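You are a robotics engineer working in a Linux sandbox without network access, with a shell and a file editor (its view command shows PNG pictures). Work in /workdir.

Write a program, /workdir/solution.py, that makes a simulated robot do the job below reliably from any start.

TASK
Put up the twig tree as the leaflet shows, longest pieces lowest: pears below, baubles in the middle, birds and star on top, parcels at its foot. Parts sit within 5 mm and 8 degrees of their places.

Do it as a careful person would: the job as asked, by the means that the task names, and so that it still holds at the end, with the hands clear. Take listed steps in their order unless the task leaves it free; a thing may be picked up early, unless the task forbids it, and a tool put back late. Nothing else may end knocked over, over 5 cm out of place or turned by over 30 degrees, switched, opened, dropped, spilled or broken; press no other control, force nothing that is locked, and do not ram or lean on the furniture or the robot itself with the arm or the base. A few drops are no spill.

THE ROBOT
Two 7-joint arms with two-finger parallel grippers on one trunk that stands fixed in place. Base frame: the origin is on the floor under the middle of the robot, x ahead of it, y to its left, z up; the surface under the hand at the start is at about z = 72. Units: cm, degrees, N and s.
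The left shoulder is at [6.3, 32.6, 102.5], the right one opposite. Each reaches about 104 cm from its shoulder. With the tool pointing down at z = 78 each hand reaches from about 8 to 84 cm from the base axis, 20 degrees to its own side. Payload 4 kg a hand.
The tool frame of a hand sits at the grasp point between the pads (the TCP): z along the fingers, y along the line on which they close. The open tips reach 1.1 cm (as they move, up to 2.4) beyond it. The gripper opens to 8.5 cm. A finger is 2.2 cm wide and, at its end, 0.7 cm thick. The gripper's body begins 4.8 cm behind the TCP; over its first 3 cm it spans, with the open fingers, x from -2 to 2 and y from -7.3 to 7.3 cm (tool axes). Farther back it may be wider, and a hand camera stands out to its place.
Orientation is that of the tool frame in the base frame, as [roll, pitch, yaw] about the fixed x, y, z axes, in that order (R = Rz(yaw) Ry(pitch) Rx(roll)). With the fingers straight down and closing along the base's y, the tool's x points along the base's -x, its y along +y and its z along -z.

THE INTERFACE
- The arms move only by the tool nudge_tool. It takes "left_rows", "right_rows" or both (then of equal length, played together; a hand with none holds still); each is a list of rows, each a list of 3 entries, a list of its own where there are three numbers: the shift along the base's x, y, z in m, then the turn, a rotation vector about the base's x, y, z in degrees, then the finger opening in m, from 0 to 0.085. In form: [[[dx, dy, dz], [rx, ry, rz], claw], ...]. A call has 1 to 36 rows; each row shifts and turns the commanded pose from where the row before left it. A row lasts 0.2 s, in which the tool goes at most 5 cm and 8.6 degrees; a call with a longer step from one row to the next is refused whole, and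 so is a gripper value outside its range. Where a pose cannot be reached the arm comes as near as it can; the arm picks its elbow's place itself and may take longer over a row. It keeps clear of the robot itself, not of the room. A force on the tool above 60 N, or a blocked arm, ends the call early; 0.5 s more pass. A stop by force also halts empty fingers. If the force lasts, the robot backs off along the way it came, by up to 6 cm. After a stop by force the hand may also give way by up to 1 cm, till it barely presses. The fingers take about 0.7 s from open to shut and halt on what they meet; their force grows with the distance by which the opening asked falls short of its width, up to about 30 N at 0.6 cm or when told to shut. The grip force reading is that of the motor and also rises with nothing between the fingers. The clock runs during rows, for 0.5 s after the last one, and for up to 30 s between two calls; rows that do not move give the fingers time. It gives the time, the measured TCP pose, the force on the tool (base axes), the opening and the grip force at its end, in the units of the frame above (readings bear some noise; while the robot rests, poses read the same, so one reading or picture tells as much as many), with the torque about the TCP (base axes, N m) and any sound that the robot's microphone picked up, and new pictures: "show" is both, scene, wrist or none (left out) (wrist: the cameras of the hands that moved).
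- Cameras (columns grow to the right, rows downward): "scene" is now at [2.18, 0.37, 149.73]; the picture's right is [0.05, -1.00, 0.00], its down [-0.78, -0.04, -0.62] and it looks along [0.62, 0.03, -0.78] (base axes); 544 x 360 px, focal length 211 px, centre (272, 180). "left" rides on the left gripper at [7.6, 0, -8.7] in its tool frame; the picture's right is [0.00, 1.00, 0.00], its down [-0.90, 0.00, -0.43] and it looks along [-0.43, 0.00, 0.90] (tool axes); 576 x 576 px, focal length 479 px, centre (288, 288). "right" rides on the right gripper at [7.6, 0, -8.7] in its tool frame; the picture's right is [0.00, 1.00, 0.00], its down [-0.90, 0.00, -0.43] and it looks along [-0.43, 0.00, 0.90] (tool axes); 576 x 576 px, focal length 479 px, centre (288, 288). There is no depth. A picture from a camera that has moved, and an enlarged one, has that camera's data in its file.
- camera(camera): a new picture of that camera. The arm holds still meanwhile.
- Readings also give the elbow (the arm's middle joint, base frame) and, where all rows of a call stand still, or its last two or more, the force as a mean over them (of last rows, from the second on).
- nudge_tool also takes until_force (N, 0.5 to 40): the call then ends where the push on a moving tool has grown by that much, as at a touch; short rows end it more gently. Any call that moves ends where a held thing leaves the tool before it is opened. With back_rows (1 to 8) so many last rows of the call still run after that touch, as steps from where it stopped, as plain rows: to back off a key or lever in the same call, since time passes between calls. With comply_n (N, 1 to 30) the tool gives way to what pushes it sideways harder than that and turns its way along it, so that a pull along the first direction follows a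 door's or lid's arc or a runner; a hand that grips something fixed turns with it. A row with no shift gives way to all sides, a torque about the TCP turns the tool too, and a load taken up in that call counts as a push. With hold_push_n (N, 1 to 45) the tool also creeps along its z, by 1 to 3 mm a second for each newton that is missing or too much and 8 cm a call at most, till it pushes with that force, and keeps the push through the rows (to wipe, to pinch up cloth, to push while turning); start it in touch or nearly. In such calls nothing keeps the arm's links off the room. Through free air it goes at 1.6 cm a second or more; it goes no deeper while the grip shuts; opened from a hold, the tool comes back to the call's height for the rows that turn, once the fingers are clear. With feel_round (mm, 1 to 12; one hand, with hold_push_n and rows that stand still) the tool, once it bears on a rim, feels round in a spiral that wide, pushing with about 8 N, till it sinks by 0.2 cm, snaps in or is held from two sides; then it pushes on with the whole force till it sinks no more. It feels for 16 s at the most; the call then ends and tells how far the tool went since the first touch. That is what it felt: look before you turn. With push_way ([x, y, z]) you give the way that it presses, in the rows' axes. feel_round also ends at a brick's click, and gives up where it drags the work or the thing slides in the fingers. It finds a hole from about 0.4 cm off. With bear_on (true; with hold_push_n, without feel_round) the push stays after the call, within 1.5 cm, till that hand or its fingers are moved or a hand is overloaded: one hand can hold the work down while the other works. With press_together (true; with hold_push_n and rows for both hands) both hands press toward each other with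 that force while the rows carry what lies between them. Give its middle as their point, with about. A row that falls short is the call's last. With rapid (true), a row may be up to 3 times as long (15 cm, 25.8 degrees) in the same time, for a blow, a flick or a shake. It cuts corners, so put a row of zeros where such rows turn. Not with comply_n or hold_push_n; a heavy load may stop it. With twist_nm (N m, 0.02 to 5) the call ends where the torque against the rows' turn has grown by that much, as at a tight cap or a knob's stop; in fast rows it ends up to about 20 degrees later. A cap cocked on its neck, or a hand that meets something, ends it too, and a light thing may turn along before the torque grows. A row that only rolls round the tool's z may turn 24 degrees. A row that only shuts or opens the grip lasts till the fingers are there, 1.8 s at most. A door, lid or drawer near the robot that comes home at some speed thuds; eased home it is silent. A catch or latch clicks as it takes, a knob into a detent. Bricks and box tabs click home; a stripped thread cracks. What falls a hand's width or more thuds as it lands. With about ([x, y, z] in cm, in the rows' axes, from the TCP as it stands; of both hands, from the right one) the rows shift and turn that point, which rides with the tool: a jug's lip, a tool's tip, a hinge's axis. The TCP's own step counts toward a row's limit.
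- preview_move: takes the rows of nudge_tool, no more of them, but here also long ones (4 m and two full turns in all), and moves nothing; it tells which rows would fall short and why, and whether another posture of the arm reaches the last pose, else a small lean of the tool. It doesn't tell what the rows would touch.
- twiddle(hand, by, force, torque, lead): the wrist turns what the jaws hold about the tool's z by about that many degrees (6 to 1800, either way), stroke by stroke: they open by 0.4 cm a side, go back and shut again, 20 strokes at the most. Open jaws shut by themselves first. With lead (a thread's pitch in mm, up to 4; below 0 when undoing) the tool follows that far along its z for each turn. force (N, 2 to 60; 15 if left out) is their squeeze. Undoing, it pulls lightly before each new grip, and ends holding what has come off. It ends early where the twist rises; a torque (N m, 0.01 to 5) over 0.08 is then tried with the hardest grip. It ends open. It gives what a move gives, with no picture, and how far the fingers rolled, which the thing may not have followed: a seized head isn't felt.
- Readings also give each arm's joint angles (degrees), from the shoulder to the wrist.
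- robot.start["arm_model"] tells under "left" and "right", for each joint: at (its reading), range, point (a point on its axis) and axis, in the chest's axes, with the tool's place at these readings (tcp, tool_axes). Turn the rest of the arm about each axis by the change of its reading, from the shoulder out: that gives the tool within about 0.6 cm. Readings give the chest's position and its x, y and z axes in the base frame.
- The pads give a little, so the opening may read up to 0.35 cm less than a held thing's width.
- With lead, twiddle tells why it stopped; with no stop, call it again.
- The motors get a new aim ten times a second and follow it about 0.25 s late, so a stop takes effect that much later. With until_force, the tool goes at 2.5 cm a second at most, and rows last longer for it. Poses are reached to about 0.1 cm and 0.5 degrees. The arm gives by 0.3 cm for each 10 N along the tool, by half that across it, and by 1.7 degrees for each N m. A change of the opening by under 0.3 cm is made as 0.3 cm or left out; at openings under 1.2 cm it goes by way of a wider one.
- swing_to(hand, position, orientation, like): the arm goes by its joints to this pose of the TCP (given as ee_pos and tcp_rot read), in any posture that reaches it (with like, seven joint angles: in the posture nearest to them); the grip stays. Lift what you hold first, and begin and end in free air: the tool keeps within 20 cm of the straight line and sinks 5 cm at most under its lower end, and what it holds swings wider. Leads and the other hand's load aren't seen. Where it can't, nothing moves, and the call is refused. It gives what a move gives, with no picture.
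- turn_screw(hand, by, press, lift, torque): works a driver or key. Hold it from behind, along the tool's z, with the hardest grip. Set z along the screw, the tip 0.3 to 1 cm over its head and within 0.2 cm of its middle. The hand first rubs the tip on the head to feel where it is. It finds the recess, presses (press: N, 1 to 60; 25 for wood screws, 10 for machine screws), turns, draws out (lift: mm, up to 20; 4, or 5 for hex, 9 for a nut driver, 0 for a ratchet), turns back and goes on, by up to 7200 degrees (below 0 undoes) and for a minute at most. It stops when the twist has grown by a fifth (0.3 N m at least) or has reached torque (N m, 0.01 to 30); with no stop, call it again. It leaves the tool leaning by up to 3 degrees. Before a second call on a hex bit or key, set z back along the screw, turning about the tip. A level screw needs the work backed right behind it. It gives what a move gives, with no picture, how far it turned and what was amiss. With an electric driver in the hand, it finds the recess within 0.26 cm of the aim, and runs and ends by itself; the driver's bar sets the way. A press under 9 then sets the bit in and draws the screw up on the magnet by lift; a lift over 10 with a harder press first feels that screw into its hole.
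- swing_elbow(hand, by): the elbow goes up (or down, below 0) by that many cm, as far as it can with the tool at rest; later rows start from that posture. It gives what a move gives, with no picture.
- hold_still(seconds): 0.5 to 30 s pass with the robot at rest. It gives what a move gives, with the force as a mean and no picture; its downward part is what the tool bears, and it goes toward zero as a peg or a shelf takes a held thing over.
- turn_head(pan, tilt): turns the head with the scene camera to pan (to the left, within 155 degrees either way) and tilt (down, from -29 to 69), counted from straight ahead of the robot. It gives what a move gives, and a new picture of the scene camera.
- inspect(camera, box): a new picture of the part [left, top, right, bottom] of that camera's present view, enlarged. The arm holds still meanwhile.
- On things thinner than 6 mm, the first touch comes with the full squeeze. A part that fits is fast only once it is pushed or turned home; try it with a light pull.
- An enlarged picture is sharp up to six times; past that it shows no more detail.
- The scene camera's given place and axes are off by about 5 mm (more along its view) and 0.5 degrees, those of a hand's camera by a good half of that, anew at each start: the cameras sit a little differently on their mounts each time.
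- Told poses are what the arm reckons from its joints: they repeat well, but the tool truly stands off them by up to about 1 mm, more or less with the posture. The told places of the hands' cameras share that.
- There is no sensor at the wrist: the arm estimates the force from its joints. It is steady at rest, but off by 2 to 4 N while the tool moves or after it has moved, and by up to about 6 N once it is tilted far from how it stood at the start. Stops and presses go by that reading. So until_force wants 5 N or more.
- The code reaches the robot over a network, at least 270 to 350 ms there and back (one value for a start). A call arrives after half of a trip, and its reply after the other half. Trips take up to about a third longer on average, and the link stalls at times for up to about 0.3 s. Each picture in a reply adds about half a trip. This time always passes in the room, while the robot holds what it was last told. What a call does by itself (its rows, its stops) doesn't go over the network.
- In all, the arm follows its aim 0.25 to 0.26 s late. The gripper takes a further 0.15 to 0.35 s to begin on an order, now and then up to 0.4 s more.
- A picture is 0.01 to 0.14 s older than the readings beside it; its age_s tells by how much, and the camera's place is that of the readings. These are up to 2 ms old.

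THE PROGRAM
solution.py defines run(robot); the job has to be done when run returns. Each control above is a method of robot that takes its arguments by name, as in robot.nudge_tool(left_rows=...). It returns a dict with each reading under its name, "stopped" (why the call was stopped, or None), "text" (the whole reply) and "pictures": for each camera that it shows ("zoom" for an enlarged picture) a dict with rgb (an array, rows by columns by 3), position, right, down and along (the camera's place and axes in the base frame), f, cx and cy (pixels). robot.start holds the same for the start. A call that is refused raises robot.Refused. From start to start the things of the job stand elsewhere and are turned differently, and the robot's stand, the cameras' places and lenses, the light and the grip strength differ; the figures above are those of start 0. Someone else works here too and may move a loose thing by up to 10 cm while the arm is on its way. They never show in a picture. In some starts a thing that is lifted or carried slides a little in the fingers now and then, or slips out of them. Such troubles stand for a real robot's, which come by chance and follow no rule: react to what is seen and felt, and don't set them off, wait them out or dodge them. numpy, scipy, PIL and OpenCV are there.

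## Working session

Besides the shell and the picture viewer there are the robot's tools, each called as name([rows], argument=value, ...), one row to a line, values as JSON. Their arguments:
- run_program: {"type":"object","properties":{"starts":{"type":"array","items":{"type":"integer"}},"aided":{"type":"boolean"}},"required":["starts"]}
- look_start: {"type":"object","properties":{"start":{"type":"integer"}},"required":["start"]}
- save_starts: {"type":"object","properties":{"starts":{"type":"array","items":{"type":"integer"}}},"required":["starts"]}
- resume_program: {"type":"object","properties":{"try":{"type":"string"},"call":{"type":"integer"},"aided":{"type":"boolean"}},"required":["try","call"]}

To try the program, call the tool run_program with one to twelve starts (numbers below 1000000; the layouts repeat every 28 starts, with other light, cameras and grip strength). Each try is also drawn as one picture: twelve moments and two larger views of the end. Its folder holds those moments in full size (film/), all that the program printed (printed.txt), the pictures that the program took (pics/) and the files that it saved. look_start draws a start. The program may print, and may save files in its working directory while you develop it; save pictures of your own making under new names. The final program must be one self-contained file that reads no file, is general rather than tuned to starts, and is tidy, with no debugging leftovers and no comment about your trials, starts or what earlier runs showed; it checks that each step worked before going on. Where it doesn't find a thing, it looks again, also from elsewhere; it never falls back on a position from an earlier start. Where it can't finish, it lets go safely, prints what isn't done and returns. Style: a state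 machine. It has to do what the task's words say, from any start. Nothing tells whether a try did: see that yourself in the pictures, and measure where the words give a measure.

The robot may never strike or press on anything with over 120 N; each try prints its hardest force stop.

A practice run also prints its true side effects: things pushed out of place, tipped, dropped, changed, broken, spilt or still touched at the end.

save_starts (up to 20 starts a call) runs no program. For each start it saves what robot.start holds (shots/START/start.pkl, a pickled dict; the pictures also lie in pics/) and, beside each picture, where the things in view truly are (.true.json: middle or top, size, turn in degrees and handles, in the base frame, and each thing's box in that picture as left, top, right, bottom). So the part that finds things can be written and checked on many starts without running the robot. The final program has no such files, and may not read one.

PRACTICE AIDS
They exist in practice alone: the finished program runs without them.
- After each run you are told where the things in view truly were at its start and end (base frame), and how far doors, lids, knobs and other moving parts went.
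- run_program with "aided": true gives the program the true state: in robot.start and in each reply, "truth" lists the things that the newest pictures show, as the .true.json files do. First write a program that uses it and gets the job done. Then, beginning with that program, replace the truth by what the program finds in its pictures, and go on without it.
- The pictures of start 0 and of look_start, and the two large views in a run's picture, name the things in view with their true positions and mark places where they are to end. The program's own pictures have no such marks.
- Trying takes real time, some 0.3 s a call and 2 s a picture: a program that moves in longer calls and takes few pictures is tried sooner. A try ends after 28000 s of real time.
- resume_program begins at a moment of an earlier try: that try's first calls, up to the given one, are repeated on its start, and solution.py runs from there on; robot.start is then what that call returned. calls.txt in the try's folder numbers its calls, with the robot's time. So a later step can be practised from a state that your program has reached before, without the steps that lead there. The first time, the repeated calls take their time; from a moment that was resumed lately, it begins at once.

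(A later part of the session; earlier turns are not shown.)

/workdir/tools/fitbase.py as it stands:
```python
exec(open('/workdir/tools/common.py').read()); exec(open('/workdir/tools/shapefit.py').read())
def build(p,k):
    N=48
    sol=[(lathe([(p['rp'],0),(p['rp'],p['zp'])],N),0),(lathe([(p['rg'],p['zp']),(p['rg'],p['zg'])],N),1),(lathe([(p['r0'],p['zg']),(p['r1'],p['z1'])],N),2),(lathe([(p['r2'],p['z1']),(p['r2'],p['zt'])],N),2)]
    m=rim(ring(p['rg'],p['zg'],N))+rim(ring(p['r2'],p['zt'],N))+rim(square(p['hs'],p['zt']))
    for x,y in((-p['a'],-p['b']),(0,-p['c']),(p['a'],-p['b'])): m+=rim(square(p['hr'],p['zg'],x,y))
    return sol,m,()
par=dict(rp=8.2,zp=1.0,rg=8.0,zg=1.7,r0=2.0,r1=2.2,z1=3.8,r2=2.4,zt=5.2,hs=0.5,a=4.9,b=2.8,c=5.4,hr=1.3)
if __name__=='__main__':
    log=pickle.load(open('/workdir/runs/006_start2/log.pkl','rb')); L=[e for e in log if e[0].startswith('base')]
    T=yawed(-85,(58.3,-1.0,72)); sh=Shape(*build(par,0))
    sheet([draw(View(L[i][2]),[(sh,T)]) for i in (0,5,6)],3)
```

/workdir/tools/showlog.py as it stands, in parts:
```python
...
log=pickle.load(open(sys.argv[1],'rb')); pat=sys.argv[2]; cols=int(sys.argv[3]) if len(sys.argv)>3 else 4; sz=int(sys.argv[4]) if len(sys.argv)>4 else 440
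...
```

```bash
cd /workdir; cat exp/lib0.py; cat tools/fitbase2.py 2>/dev/null | head -80; ls tools; cat tools/fitrest.py
```

```text
import numpy as np, cv2, pickle, time
from scipy.spatial.transform import Rotation as Rot
def rpy2R(r): return Rot.from_euler('xyz',r,degrees=True).as_matrix()
def R2rpy(R): return Rot.from_matrix(R).as_euler('xyz',degrees=True)
def rv(v): return Rot.from_rotvec(np.array(v,float),degrees=True).as_matrix()
def unit(v): v=np.array(v,float); return v/np.linalg.norm(v)
DOWN=np.diag([-1.,1,-1])
CAMP=np.array([7.6,0,-8.7]); CAMR=np.array([[0,1,0],[-0.902,0,-0.432],[-0.432,0,0.902]]).T
class Arm:
    def __init__(s,m,chest):
        s.q0=np.radians(m['at']); s.P=np.array(m['point'])+chest; s.A=np.array([unit(a) for a in m['axis']])
        s.t0=np.array(m['tcp'])+chest; s.R0=Rot.from_matrix(np.array(m['tool_axes']).T).as_matrix(); s.lim=np.radians(m['range'])
    def fk(s,q):
        R=np.eye(3); t=np.zeros(3); P=[];A=[]
        for i in range(7):
            P.append(R@s.P[i]+t); A.append(R@s.A[i])
            Ri=cv2.Rodrigues(s.A[i]*(q[i]-s.q0[i]))[0]
            t=R@(s.P[i]-Ri@s.P[i])+t; R=R@Ri
        return R@s.t0+t,R@s.R0,np.array(P),np.array(A)
class Bot:
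    def __init__(s,robot):
        s.r=robot; s.st=dict(robot.start); s.open={'left':0.085,'right':0.085}
        s.cmd={h:s.pose(h) for h in('left','right')}; s.log=[]
    def pose(s,h): return np.array(s.st[h+'_ee_pos'],float),rpy2R(s.st[h+'_tcp_rot'])
    def upd(s,r):
        s.st.update(r); return r
    def go(s,h,p,R=None,step=4.0,ang=8.0,**kw):
        p0,R0=s.cmd[h]; R=R0 if R is None else R; p=np.array(p,float)
        w=Rot.from_matrix(R@R0.T).as_rotvec(degrees=True)
        n=int(max(1,np.ceil(np.linalg.norm(p-p0)/step),np.ceil(np.linalg.norm(w)/ang)))
        rows=[[list((p-p0)/n/100),list(w/n),s.open[h]]]*n
        for i in range(0,n,36): r=s.upd(s.r.nudge_tool(**{h+'_rows':rows[i:i+36]},**kw))
        s.cmd[h]=(p,R); pp,RR=s.pose(h)
        e=np.linalg.norm(pp-p); a=np.degrees(Rot.from_matrix(RR@R.T).magnitude())
        if e>0.3 or a>1 or r['stopped']:
            print('short',h,p,e,a,r['stopped']); s.cmd[h]=(pp,RR)
        return r
    def swing(s,h,p,R,like=None):
        kw={} if like is None else {'like':list(like)}
        r=s.upd(s.r.swing_to(hand=h,position=[float(x) for x in p],orientation=[float(x) for x in R2rpy(R)],**kw)); s.cmd[h]=s.pose(h); return r
    def grip(s,h,w,n=1):
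        s.open[h]=w
        return s.upd(s.r.nudge_tool(**{h+'_rows':[[[0,0,0],[0,0,0],w]]*n}))
    def snap(s,h,tag=''):
        r=s.r.camera(camera=h); p=r['pictures'][h]; s.log.append((tag,h,p,s.pose(h) if h!='scene' else None,r.get('truth'))); return p
    def campose(s,h):
        p,R=s.pose(h); return p+R@CAMP,R@CAMR
    def zoom(s,h,P,rad,tag=''):
        c,Rc=s.campose(h); d=Rc.T@(np.array(P)-c); f=s.r.start['pictures'][h]['f']
        u,v=288+f*d[0]/d[2],288+f*d[1]/d[2]; k=max(48,f*rad/d[2])
        u=np.clip(u,k,576-k); v=np.clip(v,k,576-k)
        r=s.r.inspect(camera=h,box=[int(u-k),int(v-k),int(u-k)+int(2*k),int(v-k)+int(2*k)]); p=r['pictures']['zoom']; s.log.append((tag,h,p,s.pose(h),r.get('truth'))); return p
    def save(s,n='log.pkl'): pickle.dump(s.log,open(n,'wb'))
def view_pose(P,dist,az,el,off=12):
    """tool pose whose camera sees P from azimuth az, elevation el; target 'off' degrees above the picture's middle"""
    az,el=np.radians([az,el]); b=np.array([np.cos(az)*np.cos(el),np.sin(az)*np.cos(el),np.sin(el)])
    al=-b; right=np.array([np.sin(az),-np.cos(az),0]); down=np.cross(al,right)
    Rc=np.array([right,down,al]).T@rv([-off,0,0])
    R=Rc@CAMR.T; R=Rot.from_matrix(R).as_matrix()
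    return np.array(P)+b*dist-R@CAMP,R
SIDE={'left':-1,'right':1}
def Rz(a): return rv([0,0,a])
def ik(h,p,R,psi):
    """analytic SRS ik; psi: elbow swivel outward from straight up (deg)"""
    s=SIDE[h]; S=np.array([6,-33*s,102.5]); L1,L2,L3=42.08,31.43,30.95
    W=p-L3*R[:,2]; d=W-S; D=np.linalg.norm(d); u=d/D
    if D>L1+L2-0.3: return None
    a=(L1**2-L2**2+D**2)/(2*D); r=np.sqrt(L1**2-a*a)
    up=unit(np.array([0,0,1])-u[2]*u); out=np.cross(u,up)*s
    E=a*u+r*(np.cos(np.radians(psi))*up+np.sin(np.radians(psi))*out)
    z3=E/L1; z5=(d-E)/L2; y=unit(np.cross(z3,z5))
    t1=np.arctan2(z3[1],z3[0]); t2=np.arccos(z3[2]); t4=np.arccos(z3@z5)
    y2=np.array([-np.sin(t1),np.cos(t1),0]); t3=np.arctan2(np.cross(y2,y)@z3,y2@y)
    y6=unit(np.cross(z5,R[:,2])); t5=np.arctan2(np.cross(y,y6)@z5,y@y6); t6=np.arccos(z5@R[:,2])
    t7=np.arctan2(np.cross(y6,-R[:,1])@R[:,2],-y6@R[:,1])
    return np.degrees([s*t1,t2,-s*t3,t4,-s*t5,t6,-s*t7])
exec(open('/workdir/tools/fitbase.py').read().split("if __name__")[0])
par.update(rg=8.2,rp=8.2,r2=2.6,r1=2.4,r0=2.2,hs=0.53,a=4.9,b=3.0,c=5.6)
out={}
for s,T in((2,yawed(-85,(58.3,-1.0,72))),(24,yawed(175,(51.8,-0.2,72))),(12,yawed(-92,(58.4,5.7,72))),(0,yawed(-92,(64.8,12.7,72)))):
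    log=pickle.load(open(f'/workdir/runs/006_start{s}/log.pkl','rb')); L=[e for e in log if e[0].startswith('base')]
    obs=[(View(e[2]),0,e[1],e[1]) for e in L]; ps={h:(1,1,0.05,.1,.1,3) for h in('left','right')}
    p,PP,MM,VV=shapefit(build,par,[],obs,{'left':T,'right':T},{'left':np.eye(4),'right':np.eye(4)},pslack=ps,reaches=(0.7,0.5,0.3),verbose=False)
    p,PP,MM,VV=shapefit(build,par,[k for k in par if k not in('z1','zp')],obs,PP,MM,pslack=ps,reaches=(0.3,0.15,0.08,0.05))
    for h in MM: print(s,h,show(PP[h]),show(MM[h]))
    out[s]=(PP,MM); par=p
    if s==2: sh=Shape(*build(p,0)); sheet([draw(obs[i][0],[(sh,PP[obs[i][2]])]) for i in (0,5,13)],3)
pickle.dump(out,open('view/cal006.pkl','wb'))
common.py
dls.py
fitbase.py
fitbase2.py
fitbr.py
fitbr2.py
fitrest.py
mont.py
shapefit.py
showlog.py
stats.py
tri1.py
exec(open('/workdir/tools/common.py').read()); exec(open('/workdir/tools/shapefit.py').read())
log=pickle.load(open('/workdir/runs/005_start0/log.pkl','rb')); M0=pickle.load(open('view/cal006.pkl','rb'))[0][1]
log7=pickle.load(open('/workdir/runs/007_start0/log.pkl','rb'))
def creases(h,z0,z1): return [((x*h,y*h,z0),(x*h,y*h,z1),unit((x,y,0))) for x in(-1,1) for y in(-1,1)]
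def stadium(a,r,z):
    t=np.radians(np.linspace(-90,90,7)); h=np.column_stack([a+r*np.cos(t),r*np.sin(t),np.full(7,z)]); return np.vstack([h,h*[-1,-1,1]])
def held(i):  # left view expressed in right tool frame
    v=View(log7[i][2]); return v
kw=dict(mslack=(.02,.02,.02,.02,.02,.02),vslack=(.06,.06,.06,.06,.06,.06))
ims=[]
def go(build,par,fixed,obs,PO,show_i,ps=None):
    p,PP,MM,VV=shapefit(build,par,[],obs,PO,dict(M0),reaches=(0.5,0.4,0.3),verbose=False,pslack=ps,**kw)
    p,PP,MM,VV=shapefit(build,par,[k for k in par if k not in fixed],obs,PP,MM,reaches=(0.3,0.2,0.12,0.08,0.05,0.04),pslack=ps,**kw)
    for k in PP: print('  ',k,show(PP[k]))
    ims.extend(draw(obs[i][0],[(Shape(*build(p,obs[i][1])),PP[obs[i][2]])],420) for i in show_i)
X=np.array([42,-12,98.]); Rx=lambda a:turn([a,0,0])
def heldpose(i,up,yaw,dz):
    R=[np.eye(3),turn([0,0,-90]),Rx(45)][i]; return pose(X+[0,0,up],R)@yawed(yaw,(0,0,dz))
def trunk(p,k):
    H=p['H'+k]
    sol=[(np.vstack([stadium(p['a'],p['r'],H),stadium(p['a'],p['r'],H-p['t'])]),0),(lathe([(p['rs'],0),(p['rs'],H-p['t'])],12),0),(np.vstack([square(p['pg'],0),square(p['pg'],-p['pl']+p['pc']),square(p['pt'],-p['pl'])]),1)]
    return sol,rim(stadium(p['a'],p['r'],H))+rim(square(p['hs'],H))+rim(square(p['hb'],H,p['xb']))+rim(square(p['hb'],H,-p['xb']))+creases(p['pg'],0,-p['pl']+p['pc'])+rim(stadium(p['a'],p['r'],H-p['t']),-EZ)+rim(square(p['pt'],-p['pl']),-EZ),()
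par=dict(HM=5.0,HS=3.6,a=1.95,r=1.0,t=1.8,rs=.85,pg=.5,pl=1.6,pc=.2,pt=.4,hs=.52,hb=.32,xb=1.95)
obs=[(View(log[i][2]),'M','M','right') for i in (16,17,18,19)]+[(View(log[i][2]),'S','S','right') for i in (20,21,22)]+[(held(18+i),'M',f'h{i}','left') for i in range(3)]
PO={'M':yawed(-86,(58.8,-5.7,74.2)),'S':yawed(-86,(66.1,-5.1,74.2))}; PO.update({f'h{i}':heldpose(i,4,0,74.2-80.3) for i in range(3)})
go(trunk,par,(),obs,PO,(2,7,9))
def orn(name,prof,idx,i7,T,dz,extra=None,ep={}):
    par={f'r{i}':r for i,(r,z) in enumerate(prof)}; par.update({f'z{i}':z for i,(r,z) in enumerate(prof)}); par.update(ep); par['rh']=.5
    def b(p,k):
        pr=[(p[f'r{i}'],p[f'z{i}']) for i in range(len(prof))]
        sol=extra(p,pr) if extra else [(lathe(pr),0)]
        return sol,rim(ring(p['r0'],0),-EZ)+rim(ring(p['rh'],0),-EZ),()
    obs=[(View(log[i][2]),0,'t','right') for i in idx]+[(held(i7+i),0,f'h{i}','left') for i in (1,2)]
    PO={'t':T}; PO.update({f'h{i}':heldpose(i,0,0,dz) for i in (1,2)})
    print(name); go(b,par,['z%d'%i for i in range(len(prof)-1)],obs,PO,(1,len(idx),len(idx)+1),ps={'t':(1,1,.05,.2,.2,5),'h1':(1,1,1,2,2,2),'h2':(1,1,1,2,2,2)})
orn('pear',[(.85,0),(1.25,.4),(1.4,1.0),(1.25,1.6),(.8,2.5),(.6,3.3),(.3,3.8)],(23,24,25),22,yawed(0,(68.6,-17.8,72)),72-75.1,lambda p,pr:[(lathe(pr[:4]),0),(lathe(pr[3:5]),0),(lathe(pr[4:]),0),(lathe([(.1,3.8),(.1,p['zs'])],8),1)],dict(zs=4.3))
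orn('bauble',[(.8,0),(1.15,.45),(1.3,1.05),(1.15,1.65),(.8,2.05),(.4,2.27),(.05,2.33)],(30,31,32),30,yawed(0,(74.8,-17.3,72)),72-75.0)
orn('bird',[(.8,0),(1.05,.6),(1.05,1.2),(.85,1.7),(.4,2.0)],(26,27,28,29),26,yawed(26,(60.5,-17.3,72)),72-74.9,lambda p,pr:[(lathe(pr),0),(ball((p['hx'],0,p['hz']),p['hr']),0),(rod(np.array([p['hx']+.5,0,p['hz']]),np.array([p['bx'],0,p['hz']]),.2,.02,6),1),(np.array([[x,y*p['tw'],z+d] for x,z in((-.8,p['tz0']),(p['tx'],p['tz1'])) for y in(-1,1) for d in(-.12,.12)]),0)],dict(hx=.7,hz=2.2,hr=.6,bx=1.8,tw=.42,tx=-1.9,tz0=1.4,tz1=2.2))
def parcel(p,k):
    h=p['h']; sol=[(box((-h,-h,0),(h,h,p['H']),0.05),0)]+[(ball((x*p['bx'],y*p['bx'],p['bz']),p['br'],40),1) for x in(-1,1) for y in(-1,1)]
    m=rim(square(h-.02,p['H']))+[((s*p['rb'],.6*t,p['H']),(s*p['rb'],h*t,p['H']),EZ) for s in(-1,1) for t in(-1,1)]+[((.6*t,s*p['rb'],p['H']),(h*t,s*p['rb'],p['H']),EZ) for s in(-1,1) for t in(-1,1)]
    return sol,m,()
print('parcel'); go(parcel,dict(h=1.2,H=2.4,bx=.3,bz=2.5,br=.3,rb=.22),(),[(View(log[i][2]),0,'t','right') for i in (33,34,35,36)],{'t':yawed(170,(53.6,-21.6,72))},(0,1,2),ps={'t':(1,1,.05,.2,.2,5)})
sheet(ims,4)
```

View /workdir/start0/pics/000_scene.png

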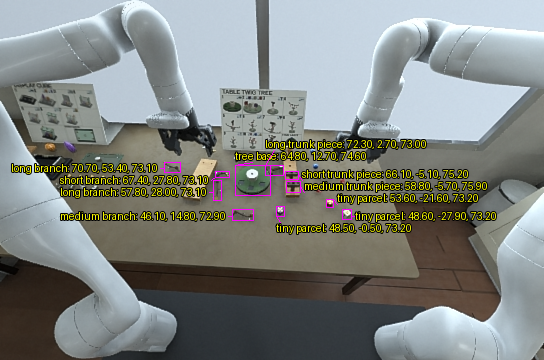

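View /workdir/view/m0.png

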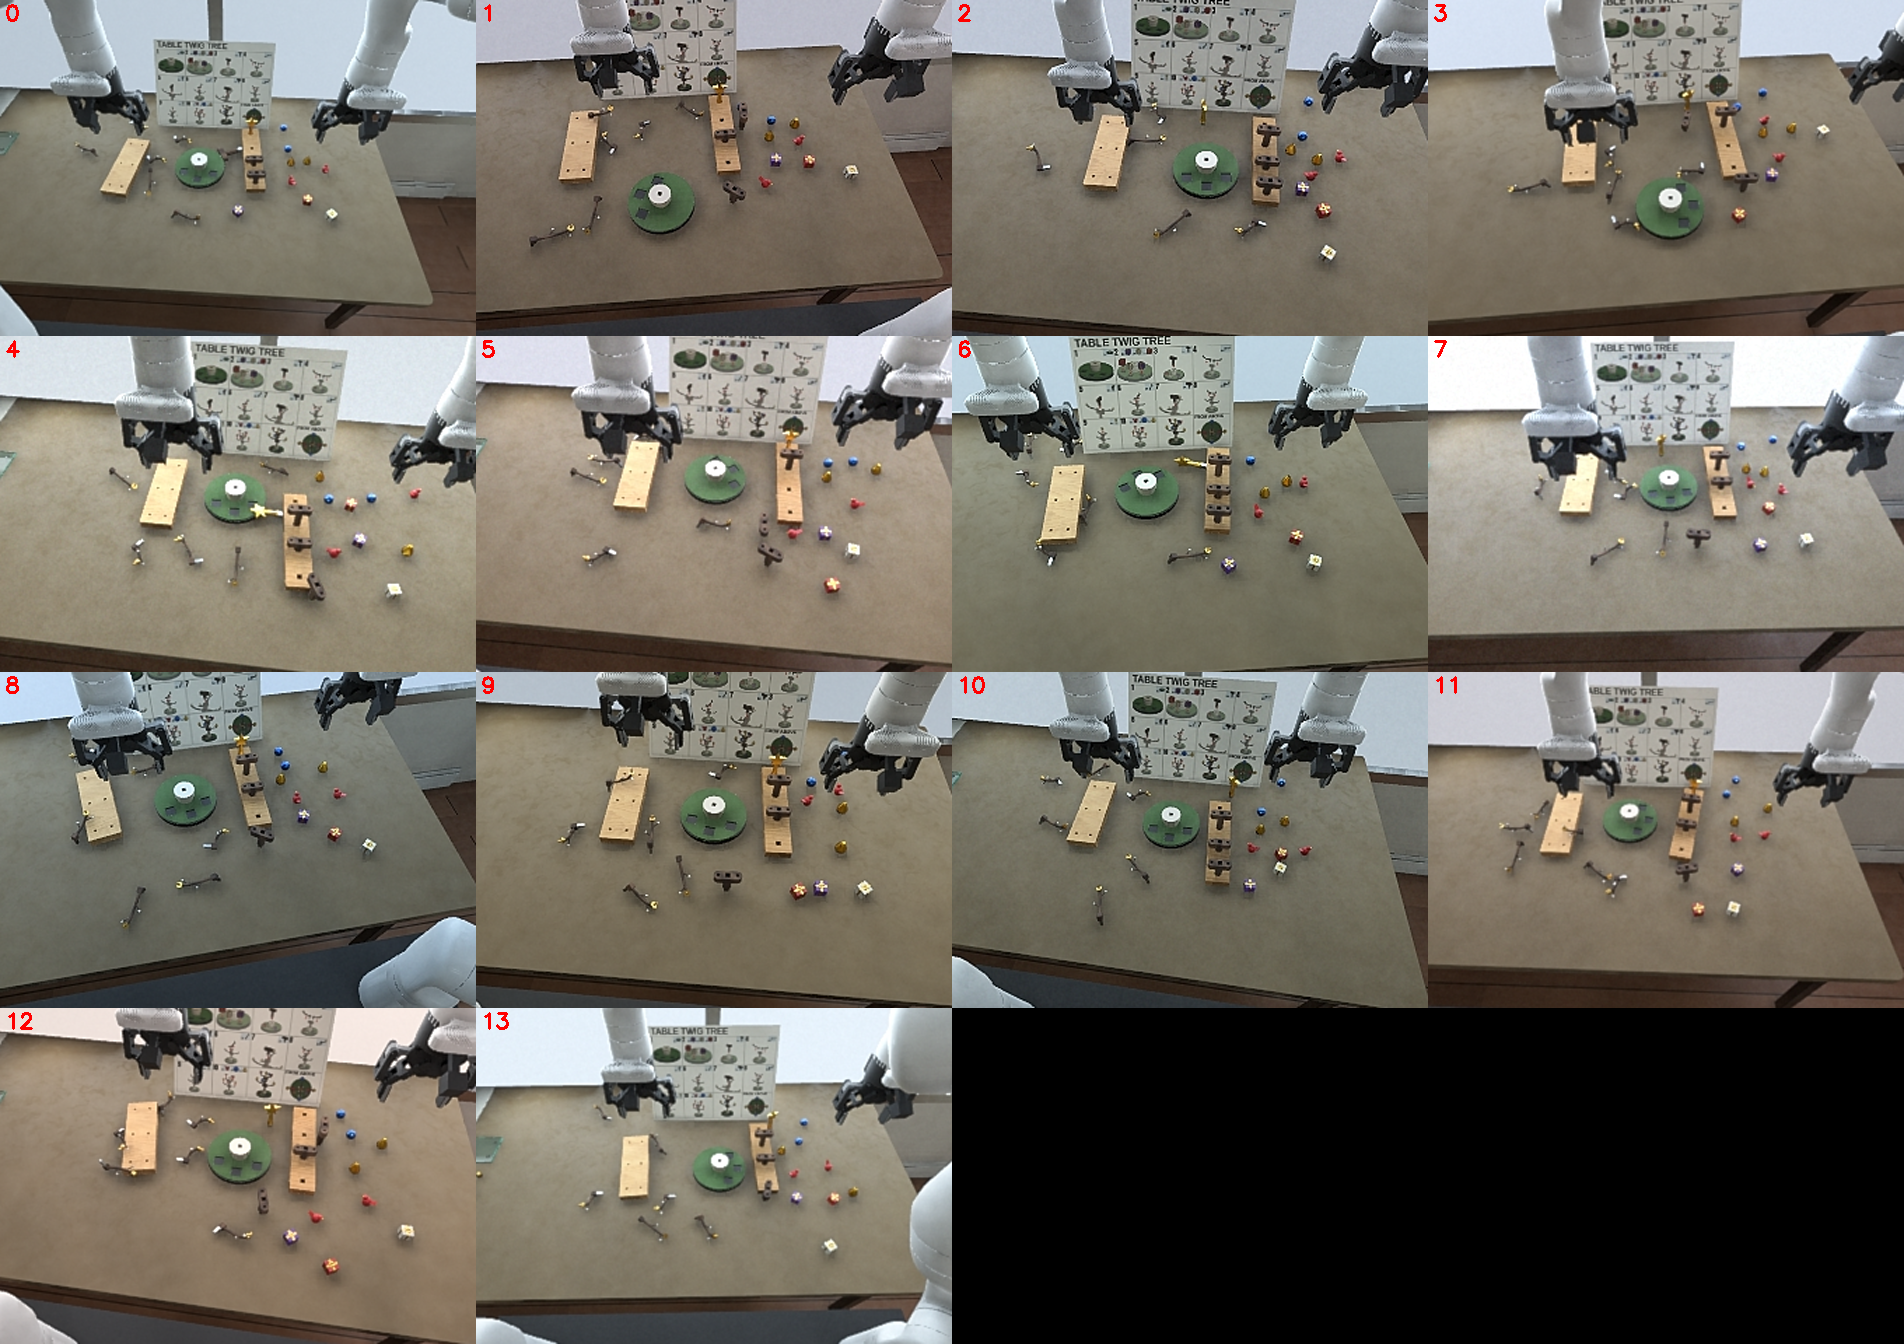

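View /workdir/view/m1.png

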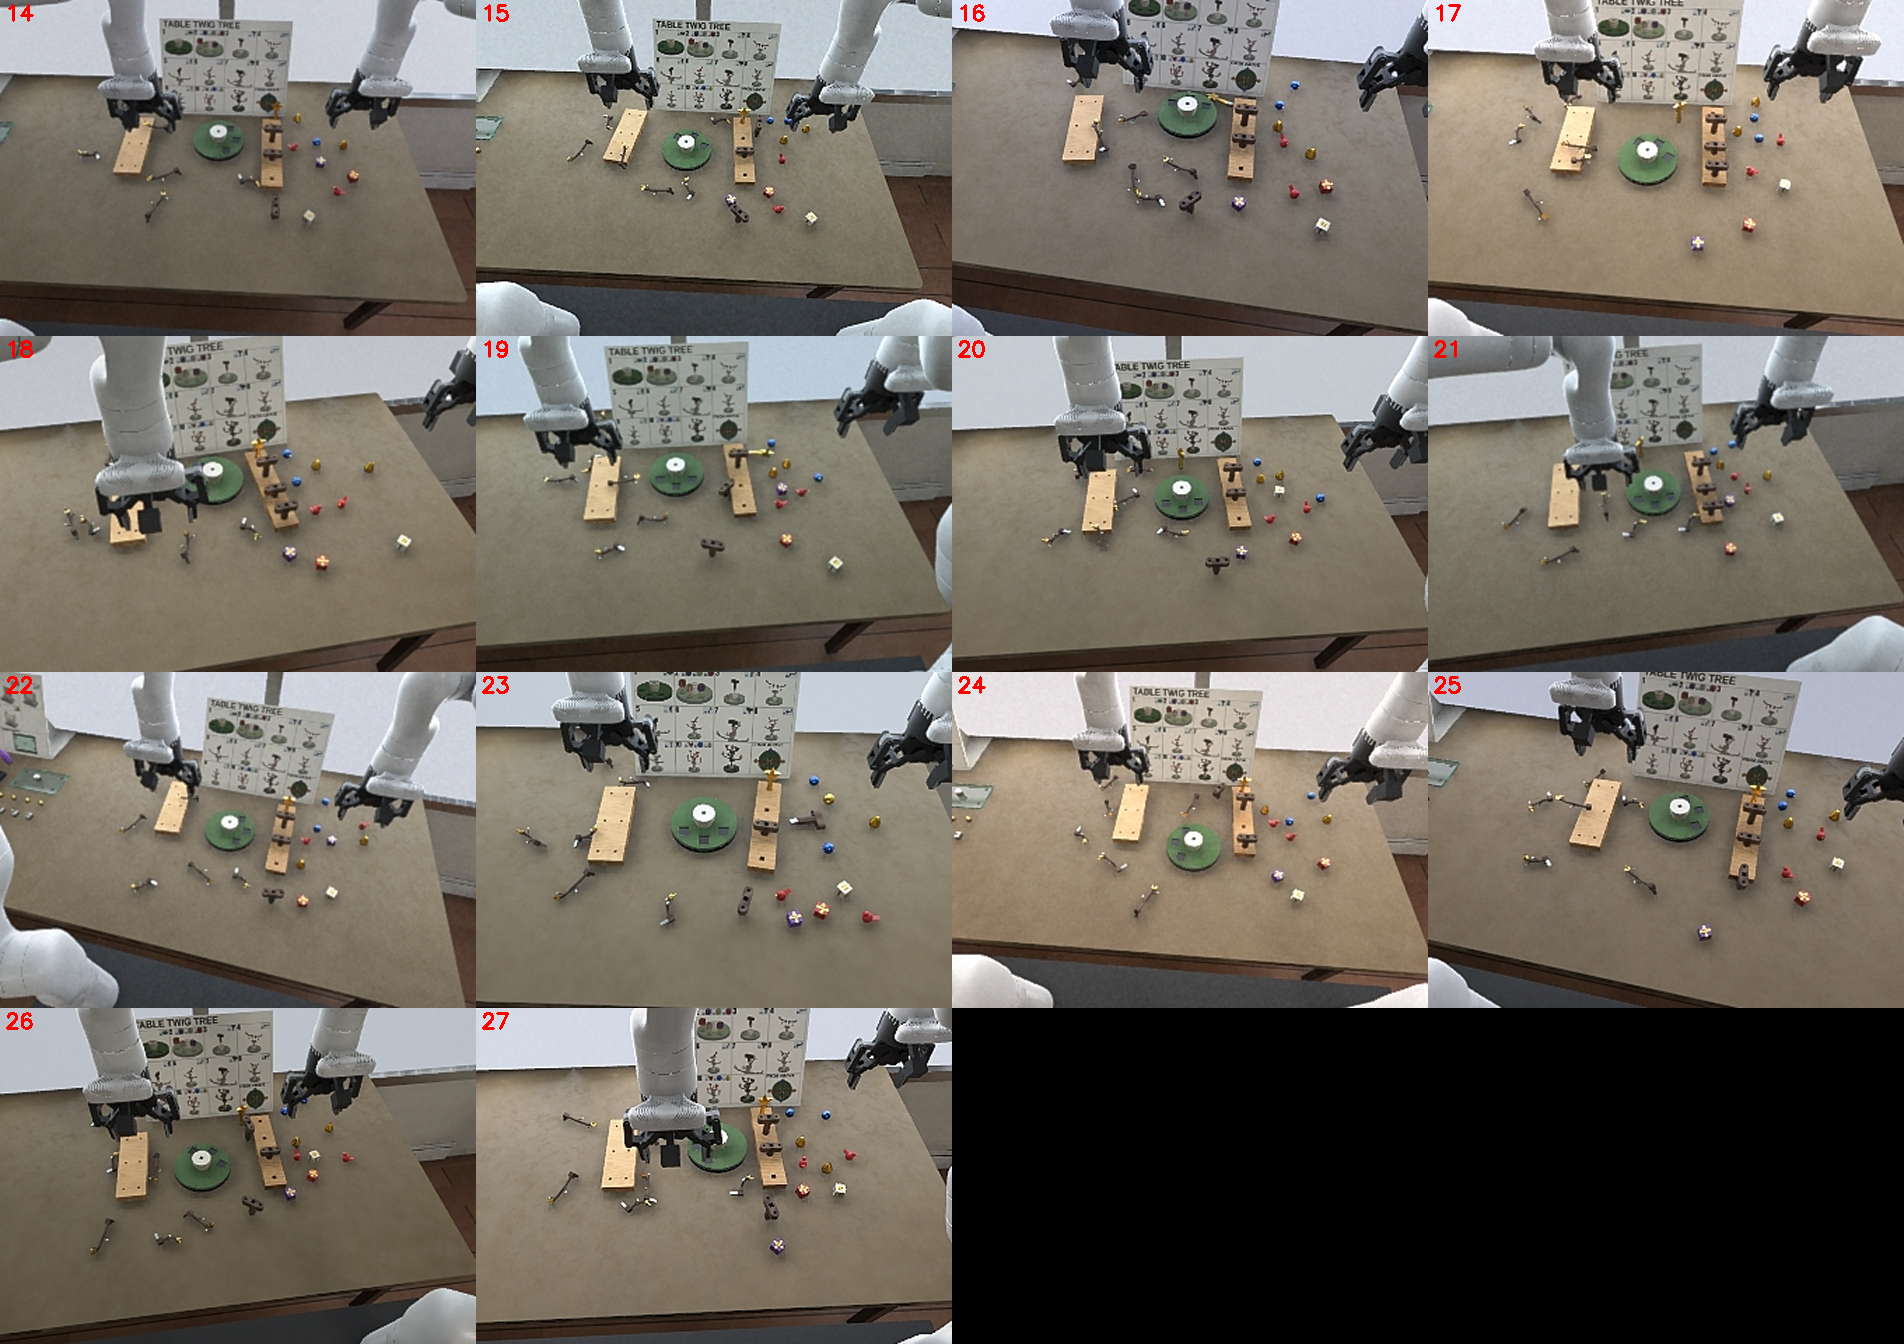

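```bash
cd /workdir; cat tools/fitbase.py; cat tools/fitbr2.py; cat tools/showlog.py; ls shots/0 shots/0/pics; cat shots/0/pics/*scene.true.json | head -c 3000
```

```text
exec(open('/workdir/tools/common.py').read()); exec(open('/workdir/tools/shapefit.py').read())
def build(p,k):
    N=48
    sol=[(lathe([(p['rp'],0),(p['rp'],p['zp'])],N),0),(lathe([(p['rg'],p['zp']),(p['rg'],p['zg'])],N),1),(lathe([(p['r0'],p['zg']),(p['r1'],p['z1'])],N),2),(lathe([(p['r2'],p['z1']),(p['r2'],p['zt'])],N),2)]
    m=rim(ring(p['rg'],p['zg'],N))+rim(ring(p['r2'],p['zt'],N))+rim(square(p['hs'],p['zt']))
    for x,y in((-p['a'],-p['b']),(0,-p['c']),(p['a'],-p['b'])): m+=rim(square(p['hr'],p['zg'],x,y))
    return sol,m,()
par=dict(rp=8.2,zp=1.0,rg=8.0,zg=1.7,r0=2.0,r1=2.2,z1=3.8,r2=2.4,zt=5.2,hs=0.5,a=4.9,b=2.8,c=5.4,hr=1.3)
if __name__=='__main__':
    log=pickle.load(open('/workdir/runs/006_start2/log.pkl','rb')); L=[e for e in log if e[0].startswith('base')]
    T=yawed(-85,(58.3,-1.0,72)); sh=Shape(*build(par,0))
    sheet([draw(View(L[i][2]),[(sh,T)]) for i in (0,5,6)],3)
exec(open('/workdir/tools/common.py').read()); exec(open('/workdir/tools/shapefit.py').read())
log=pickle.load(open('/workdir/runs/005_start0/log.pkl','rb')); M0=pickle.load(open('view/cal006.pkl','rb'))[0][1]
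PO=pickle.load(open('view/po.pkl','rb'))
def build(p,k):
    L=p['L'+k]; g=lambda f,z:np.array([f*L+0,0,z])
    P=[np.array([p['x0'],0,p['z0']]),np.array([p['x1'+k],0,p['z1']]),np.array([p['x2'+k],0,p['z2']]),np.array([L,0,p['z3']])]
    r=[p['r0'],p['r1'],p['r2'],p['r3']]
    b1=np.array([p['b1x'+k],1.4,p['b1z']]); b2=np.array([p['b2x'+k],-1.4,p['b2z']])
    sol=[(box((-p['hx'],-p['hy'],0),(p['hx'],p['hy'],p['hz']),p['ro']),0),(np.vstack([square(p['pg'],0),square(p['pg'],-p['pl']+p['pc']),square(p['pt'],-p['pl'])]),1)]
    sol+=[(rod(P[i],P[i+1],r[i],r[i+1]),0) for i in range(3)]
    sol+=[(lathe([(p['c0'],p['cz0']),(p['c1'],p['cz1'])],16,L),2),(lathe([(p['pr'],p['cz1']),(p['pr'],p['pz']),(p['pr2'],p['tz'])],12,L),3)]
    sol+=[(rod(P[1],b1,p['sr'],p['sr2'],8),0),(rod(P[2],b2,p['sr'],p['sr2'],8),0),(ball(b1,p['br']),4),(ball(b2,p['br']),4)]
    return sol,rim(ring(p['c1'],p['cz1'],16,L)),()
par=dict(LL=7.95,LM=6.0,LS=4.05,x0=0.3,z0=0.7,z1=1.1,z2=1.9,z3=2.9,x1L=3.1,x1M=2.3,x1S=1.6,x2L=6.3,x2M=4.7,x2S=3.2,r0=.35,r1=.33,r2=.31,r3=.29,b1xL=4.4,b1xM=3.55,b1xS=2.85,b2xL=7.6,b2xM=6.0,b2xS=4.4,b1z=1.65,b2z=2.4,
 hx=.65,hy=.65,hz=1.4,ro=.15,pg=.3,pl=1.6,pc=.2,pt=.2,c0=.35,c1=.65,cz0=2.85,cz1=3.4,pr=.18,pz=4.3,pr2=.06,tz=4.6,sr=.17,sr2=.13,br=.22)
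PO['L']=PO['L']@pose((0,0,0),turn([0,2,0]))
key={'l':'L','s':'S','m':'M'}
obs=[(View(e[2]),key[e[0][0]],key[e[0][0]],'left') for e in log[:11]]
p,PP,MM,VV=shapefit(build,par,[],obs,PO,{'left':M0['left']},mslack=(.02,.02,.02,.02,.02,.02),vslack=(.03,.03,.03,.03,.03,.03),reaches=(0.4,0.3,0.2),verbose=False)
p,PP,MM,VV=shapefit(build,par,[k for k in par if k not in('x0','pl')],obs,PP,MM,mslack=(.02,.02,.02,.02,.02,.02),vslack=(.03,.03,.03,.03,.03,.03),reaches=(0.3,0.2,0.12,0.08,0.05,0.04))
for k in PP: 
    sh=Shape(*build(p,k)); print(k,show(PP[k]),apply(PP[k],sh.centre),angle(PP[k][:3,2],EZ),apply(PP[k],sh.points)[:,2].min(),np.ptp(sh.points,axis=0), PP[k][2,:3])
sheet([draw(obs[i][0],[(Shape(*build(p,obs[i][1])),PP[obs[i][2]])]) for i in (3,4,5,6,8,10)],3)
import pickle,sys,cv2,numpy as np,re
log=pickle.load(open(sys.argv[1],'rb')); pat=sys.argv[2]; cols=int(sys.argv[3]) if len(sys.argv)>3 else 4; sz=int(sys.argv[4]) if len(sys.argv)>4 else 440
ims=[]
for i,e in enumerate(log):
    if re.match(pat,e[0]):
        im=e[2]['rgb']; im=cv2.resize(im,(sz,sz),interpolation=cv2.INTER_AREA).copy()
        im=(255*(im/255.)**0.75).astype(np.uint8)
        cv2.putText(im,f'{i} {e[0]}',(5,18),0,0.55,(255,255,0),1); ims.append(im)
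while len(ims)%cols: ims.append(np.zeros_like(ims[0]))
cv2.imwrite('view/a.png',np.vstack([np.hstack(ims[i:i+cols]) for i in range(0,len(ims),cols)])[...,::-1])
shots/0:
pics
start.pkl

shots/0/pics:
000_left.json
000_left.png
000_left.true.json
000_right.json
000_right.png
000_right.true.json
000_scene.json
000_scene.png
000_scene.true.json
{"time_s": 0.0, "things": [{"name": "tree base", "centre": [64.8, 12.7, 74.6], "size": [16.4, 16.4, 5.2], "yaw": -92.0, "tilt": 0, "foot_top_z": [72.0, 77.2], "box": [235, 165, 270, 195]}, {"name": "tiny parcel", "centre": [53.6, -21.6, 73.2], "size": [2.4, 2.4, 2.4], "yaw": 170.0, "tilt": 0, "foot_top_z": [72.0, 74.4], "box": [326, 199, 333, 207]}, {"name": "tiny parcel", "centre": [48.6, -27.9, 73.2], "size": [2.4, 2.4, 2.4], "yaw": -141.0, "tilt": 0, "foot_top_z": [72.0, 74.4], "box": [342, 209, 351, 219]}, {"name": "tiny parcel", "centre": [48.5, -0.5, 73.2], "size": [2.4, 2.4, 2.4], "yaw": -41.0, "tilt": 0, "foot_top_z": [72.0, 74.4], "box": [276, 206, 284, 216]}, {"name": "long trunk piece", "centre": [72.3, 2.7, 73.0], "size": [5.9, 2.0, 8.0], "yaw": 25.0, "tilt": 90, "foot_top_z": [72.0, 74.0], "box": [265, 165, 283, 175]}, {"name": "long branch", "centre": [57.8, 28.0, 73.1], "size": [9.3, 3.2, 6.2], "yaw": -173.0, "tilt": 26, "foot_top_z": [68.2, 77.9], "box": [213, 180, 221, 200]}, {"name": "tree pear", "centre": [68.6, -17.8, 73.9], "size": [2.8, 2.8, 3.8], "yaw": 125.0, "tilt": 0, "foot_top_z": [72.0, 75.8]}, {"name": "long branch", "centre": [70.7, 53.4, 73.1], "size": [9.3, 3.2, 6.2], "yaw": 63.0, "tilt": 26, "foot_top_z": [68.2, 77.9], "box": [164, 162, 180, 172]}, {"name": "tree pear", "centre": [69.5, -23.4, 73.9], "size": [2.8, 2.8, 3.8], "yaw": -37.0, "tilt": 0, "foot_top_z": [72.0, 75.8]}, {"name": "medium trunk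 piece", "centre": [58.8, -5.7, 75.9], "size": [5.9, 2.0, 6.6], "yaw": -86.0, "tilt": 0, "foot_top_z": [72.6, 79.2], "box": [286, 181, 300, 192]}, {"name": "medium branch", "centre": [46.1, 14.8, 72.9], "size": [7.4, 3.2, 6.2], "yaw": -110.0, "tilt": 43, "foot_top_z": [68.1, 77.8], "box": [232, 209, 253, 220]}, {"name": "tree bauble", "centre": [85.5, -16.5, 73.2], "size": [2.6, 2.6, 2.3], "yaw": -118.0, "tilt": 0, "foot_top_z": [72.0, 74.3]}, {"name": "medium branch", "centre": [83.6, 37.6, 73.3], "size": [7.4, 3.2, 6.2], "yaw": -156.0, "tilt": 90, "foot_top_z": [71.1, 75.6]}, {"name": "tree bauble", "centre": [74.8, -17.3, 73.2], "size": [2.6, 2.6, 2.3], "yaw": 82.0, "tilt": 0, "foot_top_z": [72.0, 74.3]}, {"name": "short trunk piece", "centre": [66.1, -5.1, 75.2], "size": [5.9, 2.0, 5.2], "yaw": -86.0, "tilt": 0, "foot_top_z": [72.6, 77.8], "box": [285, 171, 298, 179]}, {"name": "short branch", "centre": [67.4, 27.8, 73.1], "size": [5.5, 3.2, 6.2], "yaw": -58.0, "tilt": 90, "foot_top_z": [71.1, 75.1], "box": [215, 171, 229, 177]}]}
```

```bash
cd /workdir; python3 - <<'E'
import pickle
for f in ('runs/006_start0','runs/007_start0','runs/008_start0'):
    L=pickle.load(open(f+'/log.pkl','rb')); print(f,[(i,e[0],e[1][0],e[2]['rgb'].shape[0],round(e[2]['f'])) for i,e in enumerate(L)])
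E
cat exp/e2.py; cat exp/e3.py | head -60; python3 tools/showlog.py runs/006_start0/log.pkl 'fing' 5 380
```

```text
runs/006_start0 [(0, 'fing_0.085_8.53', 'l', 576, 479), (1, 'fing_0.05_5.04', 'l', 576, 479), (2, 'fing_0.025_2.52', 'l', 576, 479), (3, 'fing_0.012_1.22', 'l', 576, 479), (4, 'fing_0.0_0.0', 'l', 576, 479), (5, 'base_0_60', 'l', 576, 910), (6, 'base_45_60', 'l', 576, 726), (7, 'base_90_60', 'l', 576, 760), (8, 'base_135_65', 'l', 576, 760), (9, 'base_90_45', 'l', 576, 762), (10, 'base_45_40', 'l', 576, 848), (11, 'base_0_40', 'l', 576, 907), (12, 'base_-15_65', 'l', 576, 664), (13, 'fing_0.085_8.53', 'r', 576, 479), (14, 'fing_0.05_5.04', 'r', 576, 479), (15, 'fing_0.025_2.52', 'r', 576, 479), (16, 'fing_0.012_1.22', 'r', 576, 479), (17, 'fing_0.0_0.0', 'r', 576, 479), (18, 'base_0_60', 'r', 576, 907), (19, 'base_45_60', 'r', 576, 724), (20, 'base_90_60', 'r', 576, 762), (21, 'base_90_45', 'r', 576, 760), (22, 'base_45_40', 'r', 576, 848), (23, 'base_0_40', 'r', 576, 907)]
runs/007_start0 [(0, 'fing', 'l', 576, 479), (1, 'fing', 'l', 576, 479), (2, 'base_0_60', 'l', 576, 907), (3, 'base_30_50', 'l', 576, 724), (4, 'base_-50_55', 'l', 576, 848), (5, 'base_-30_40', 'l', 576, 848), (6, 'base_0_40', 'l', 576, 910), (7, 'fing', 'r', 576, 479), (8, 'fing', 'r', 576, 479), (9, 'base_0_60', 'r', 576, 910), (10, 'base_30_50', 'r', 576, 726), (11, 'base_-30_40', 'r', 576, 848), (12, 'base_0_40', 'r', 576, 910), (13, 'grip_0_8.53', 'l', 576, 479), (14, 'grip_-90_8.53', 'l', 576, 479), (15, 'grip_-90_4.0', 'l', 576, 479), (16, 'grip_-90_1.19', 'l', 576, 479), (17, 'mtrunk_held', 'r', 576, 479), (18, 'mtrunk_0', 'l', 576, 1242), (19, 'mtrunk_1', 'l', 576, 1242), (20, 'mtrunk_2', 'l', 576, 1094), (21, 'pear_held', 'r', 576, 479), (22, 'pear_0', 'l', 576, 2730), (23, 'pear_1',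 'l', 576, 2730), (24, 'pear_2', 'l', 576, 2576), (25, 'bird_held', 'r', 576, 479), (26, 'bird_0', 'l', 576, 2730), (27, 'bird_1', 'l', 576, 2730), (28, 'bird_2', 'l', 576, 2553), (29, 'bauble_held', 'r', 576, 479), (30, 'bauble_0', 'l', 576, 2730), (31, 'bauble_1', 'l', 576, 2703), (32, 'bauble_2', 'l', 576, 2553)]
runs/008_start0 [(0, 'star_pre', 'r', 576, 479), (1, 'star_held', 'r', 576, 479), (2, 'star_0', 'l', 576, 1154), (3, 'star_1', 'l', 576, 1154), (4, 'star_2', 'l', 576, 1154), (5, 'leaf', 'l', 576, 1325), (6, 'leaf', 'l', 576, 1319), (7, 'base', 'l', 576, 479), (8, 'x', 'r', 576, 479), (9, 'hh', 'l', 576, 479), (10, 'hh', 'l', 576, 479), (11, 'hh', 'l', 576, 479)]
def run(robot):
    b=Bot(robot); t0=time.time(); Q=[]
    base=[t for t in robot.start['truth'] if t['name']=='tree base'][0]; B=np.array(base['centre'])
    def rec(h,tag):
        Q.append((tag,h,b.pose(h),b.cmd[h],b.st[h+'_joint angles'],b.st[h+'_elbow'])); print(tag,h,b.st['clock'],round(time.time()-t0,1),b.st[h+'_joint angles'],b.st['stopped'])
    home={h:np.array([35,-35*SIDE[h],105.]) for h in SIDE}
    for h in SIDE:
        b.swing(h,home[h],DOWN,like=ik(h,home[h],DOWN,35)); rec(h,'home')
    for h in SIDE:
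        s=SIDE[h]
        b.go(h,[30,-25*s,92]); rec(h,'fing')
        for w in (0.085,0.05,0.025,0.012,0.0):
            r=b.grip(h,w,3); print(w,r[h+'_width'],r[h+'_grasp_force']); b.snap(h,f'fing_{w}_{r[h+"_width"]}')
        b.grip(h,0.085)
        for yaw,el,dist in[(0,60,30),(45,60,24),(90,60,30),(135,65,24),(90,45,26),(45,40,28),(0,40,30),(-15,65,22)]:
            p,R=view_pose(B,dist,180+s*yaw,el,off=5)
            if ik(h,p,R,30) is None: print('unreach'); continue
            b.go(h,p,R); rec(h,f'base_{yaw}_{el}')
            b.zoom(h,B,9.5,f'base_{yaw}_{el}')
        b.go(h,home[h],DOWN); rec(h,'home')
    b.save(); pickle.dump(Q,open('Q.pkl','wb'))
import sys
def run(robot):
    b=Bot(robot); out=open('out.txt','w')
    def P(*a): print(*a,file=out,flush=True)
    home={h:np.array([35,-35*SIDE[h],105.]) for h in SIDE}
    for h in SIDE: b.swing(h,home[h],DOWN,like=ik(h,home[h],DOWN,30))
    # base views for calibration
    B=np.array([64.8,12.7,74.6])
    for h in SIDE:
        s=SIDE[h]
        b.go(h,[30,-25*s,92]); b.snap(h,'fing'); b.grip(h,0.025,3); b.snap(h,'fing'); b.grip(h,0.085)
        for yaw,el,dist in[(0,60,30),(30,50,24),(-50,55,28),(-30,40,28),(0,40,30)]:
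            p,R=view_pose(B,dist,180+s*yaw,el,off=5)
            if ik(h,p,R,30) is None: continue
            b.go(h,p,R); b.zoom(h,B,9.5,f'base_{yaw}_{el}')
        b.swing(h,home[h],DOWN,like=ik(h,home[h],DOWN,30))
    # left camera looks horizontally at the right gripper
    X=np.array([42,-12,98.])
    def lookfrom(el,dist=30):
        p,R=view_pose(X,dist,90,el,off=0); q=ik('left',p,R,30); P('look',p,q); b.swing('left',p,R,like=q)
    lookfrom(5,34)
    for yaw in (0,-90):
        b.go('right',X-[0,0,8],Rz(yaw)@DOWN)
        for w in ((0.085,) if yaw==0 else (0.085,0.04,0.012)):
            b.grip('right',w,2); b.snap('left',f'grip_{yaw}_{b.st["right_width"]}')
    b.grip('right',0.06)
    lookfrom(-15,26)
    def fetch(name,pos,yaw,z,w=0.05,pitch=0):
        R=rv([0,-pitch,0])@Rz(yaw)@DOWN; p=np.array([pos[0],pos[1],z])
        b.grip('right',w); b.go('right',p+[0,0,12],R); b.go('right',p,R,step=2); r=b.grip('right',0.0,1); P(name,r['right_width'],r['right_grasp_force'],r['right_wrist_force'])
        b.snap('right',name+'_held'); r=b.go('right',p+[0,0,3],R,step=0.5); P(' lifted',r['right_wrist_force'],r['right_width'],r['text'][-0:0])
        b.go('right',p+[0,0,14],R); 
        for i,(yw,pt) in enumerate([(0,0),(-90,0),(0,45)]):
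            RR=rv([pt,0,0])@Rz(yw)@DOWN
            b.go('right',X+([0,0,4] if 'trunk' in name or 'star' in name else 0)*np.array(1),RR); pp,_=b.pose('right'); b.zoom('left',pp+RR[:,2]*(5 if 'trunk' in name or 'star' in name else 2.4),6 if 'trunk' in name or 'star' in name else 2.7,f'{name}_{i}')
        b.go('right',p+[0,0,14],R); b.go('right',p+[0,0,0.05],R,step=1.5); b.grip('right',w); b.go('right',p+[0,0,12],R)
    fetch('mtrunk',[58.8,-5.7],4-90,80.3,0.04)
    fetch('pear',[68.6,-17.8],-90,75.1,0.045)
    fetch('bird',[60.5,-17.3],26,74.9,0.04)
    fetch('bauble',[74.8,-17.3],0,75.0,0.045)
    b.save()
```

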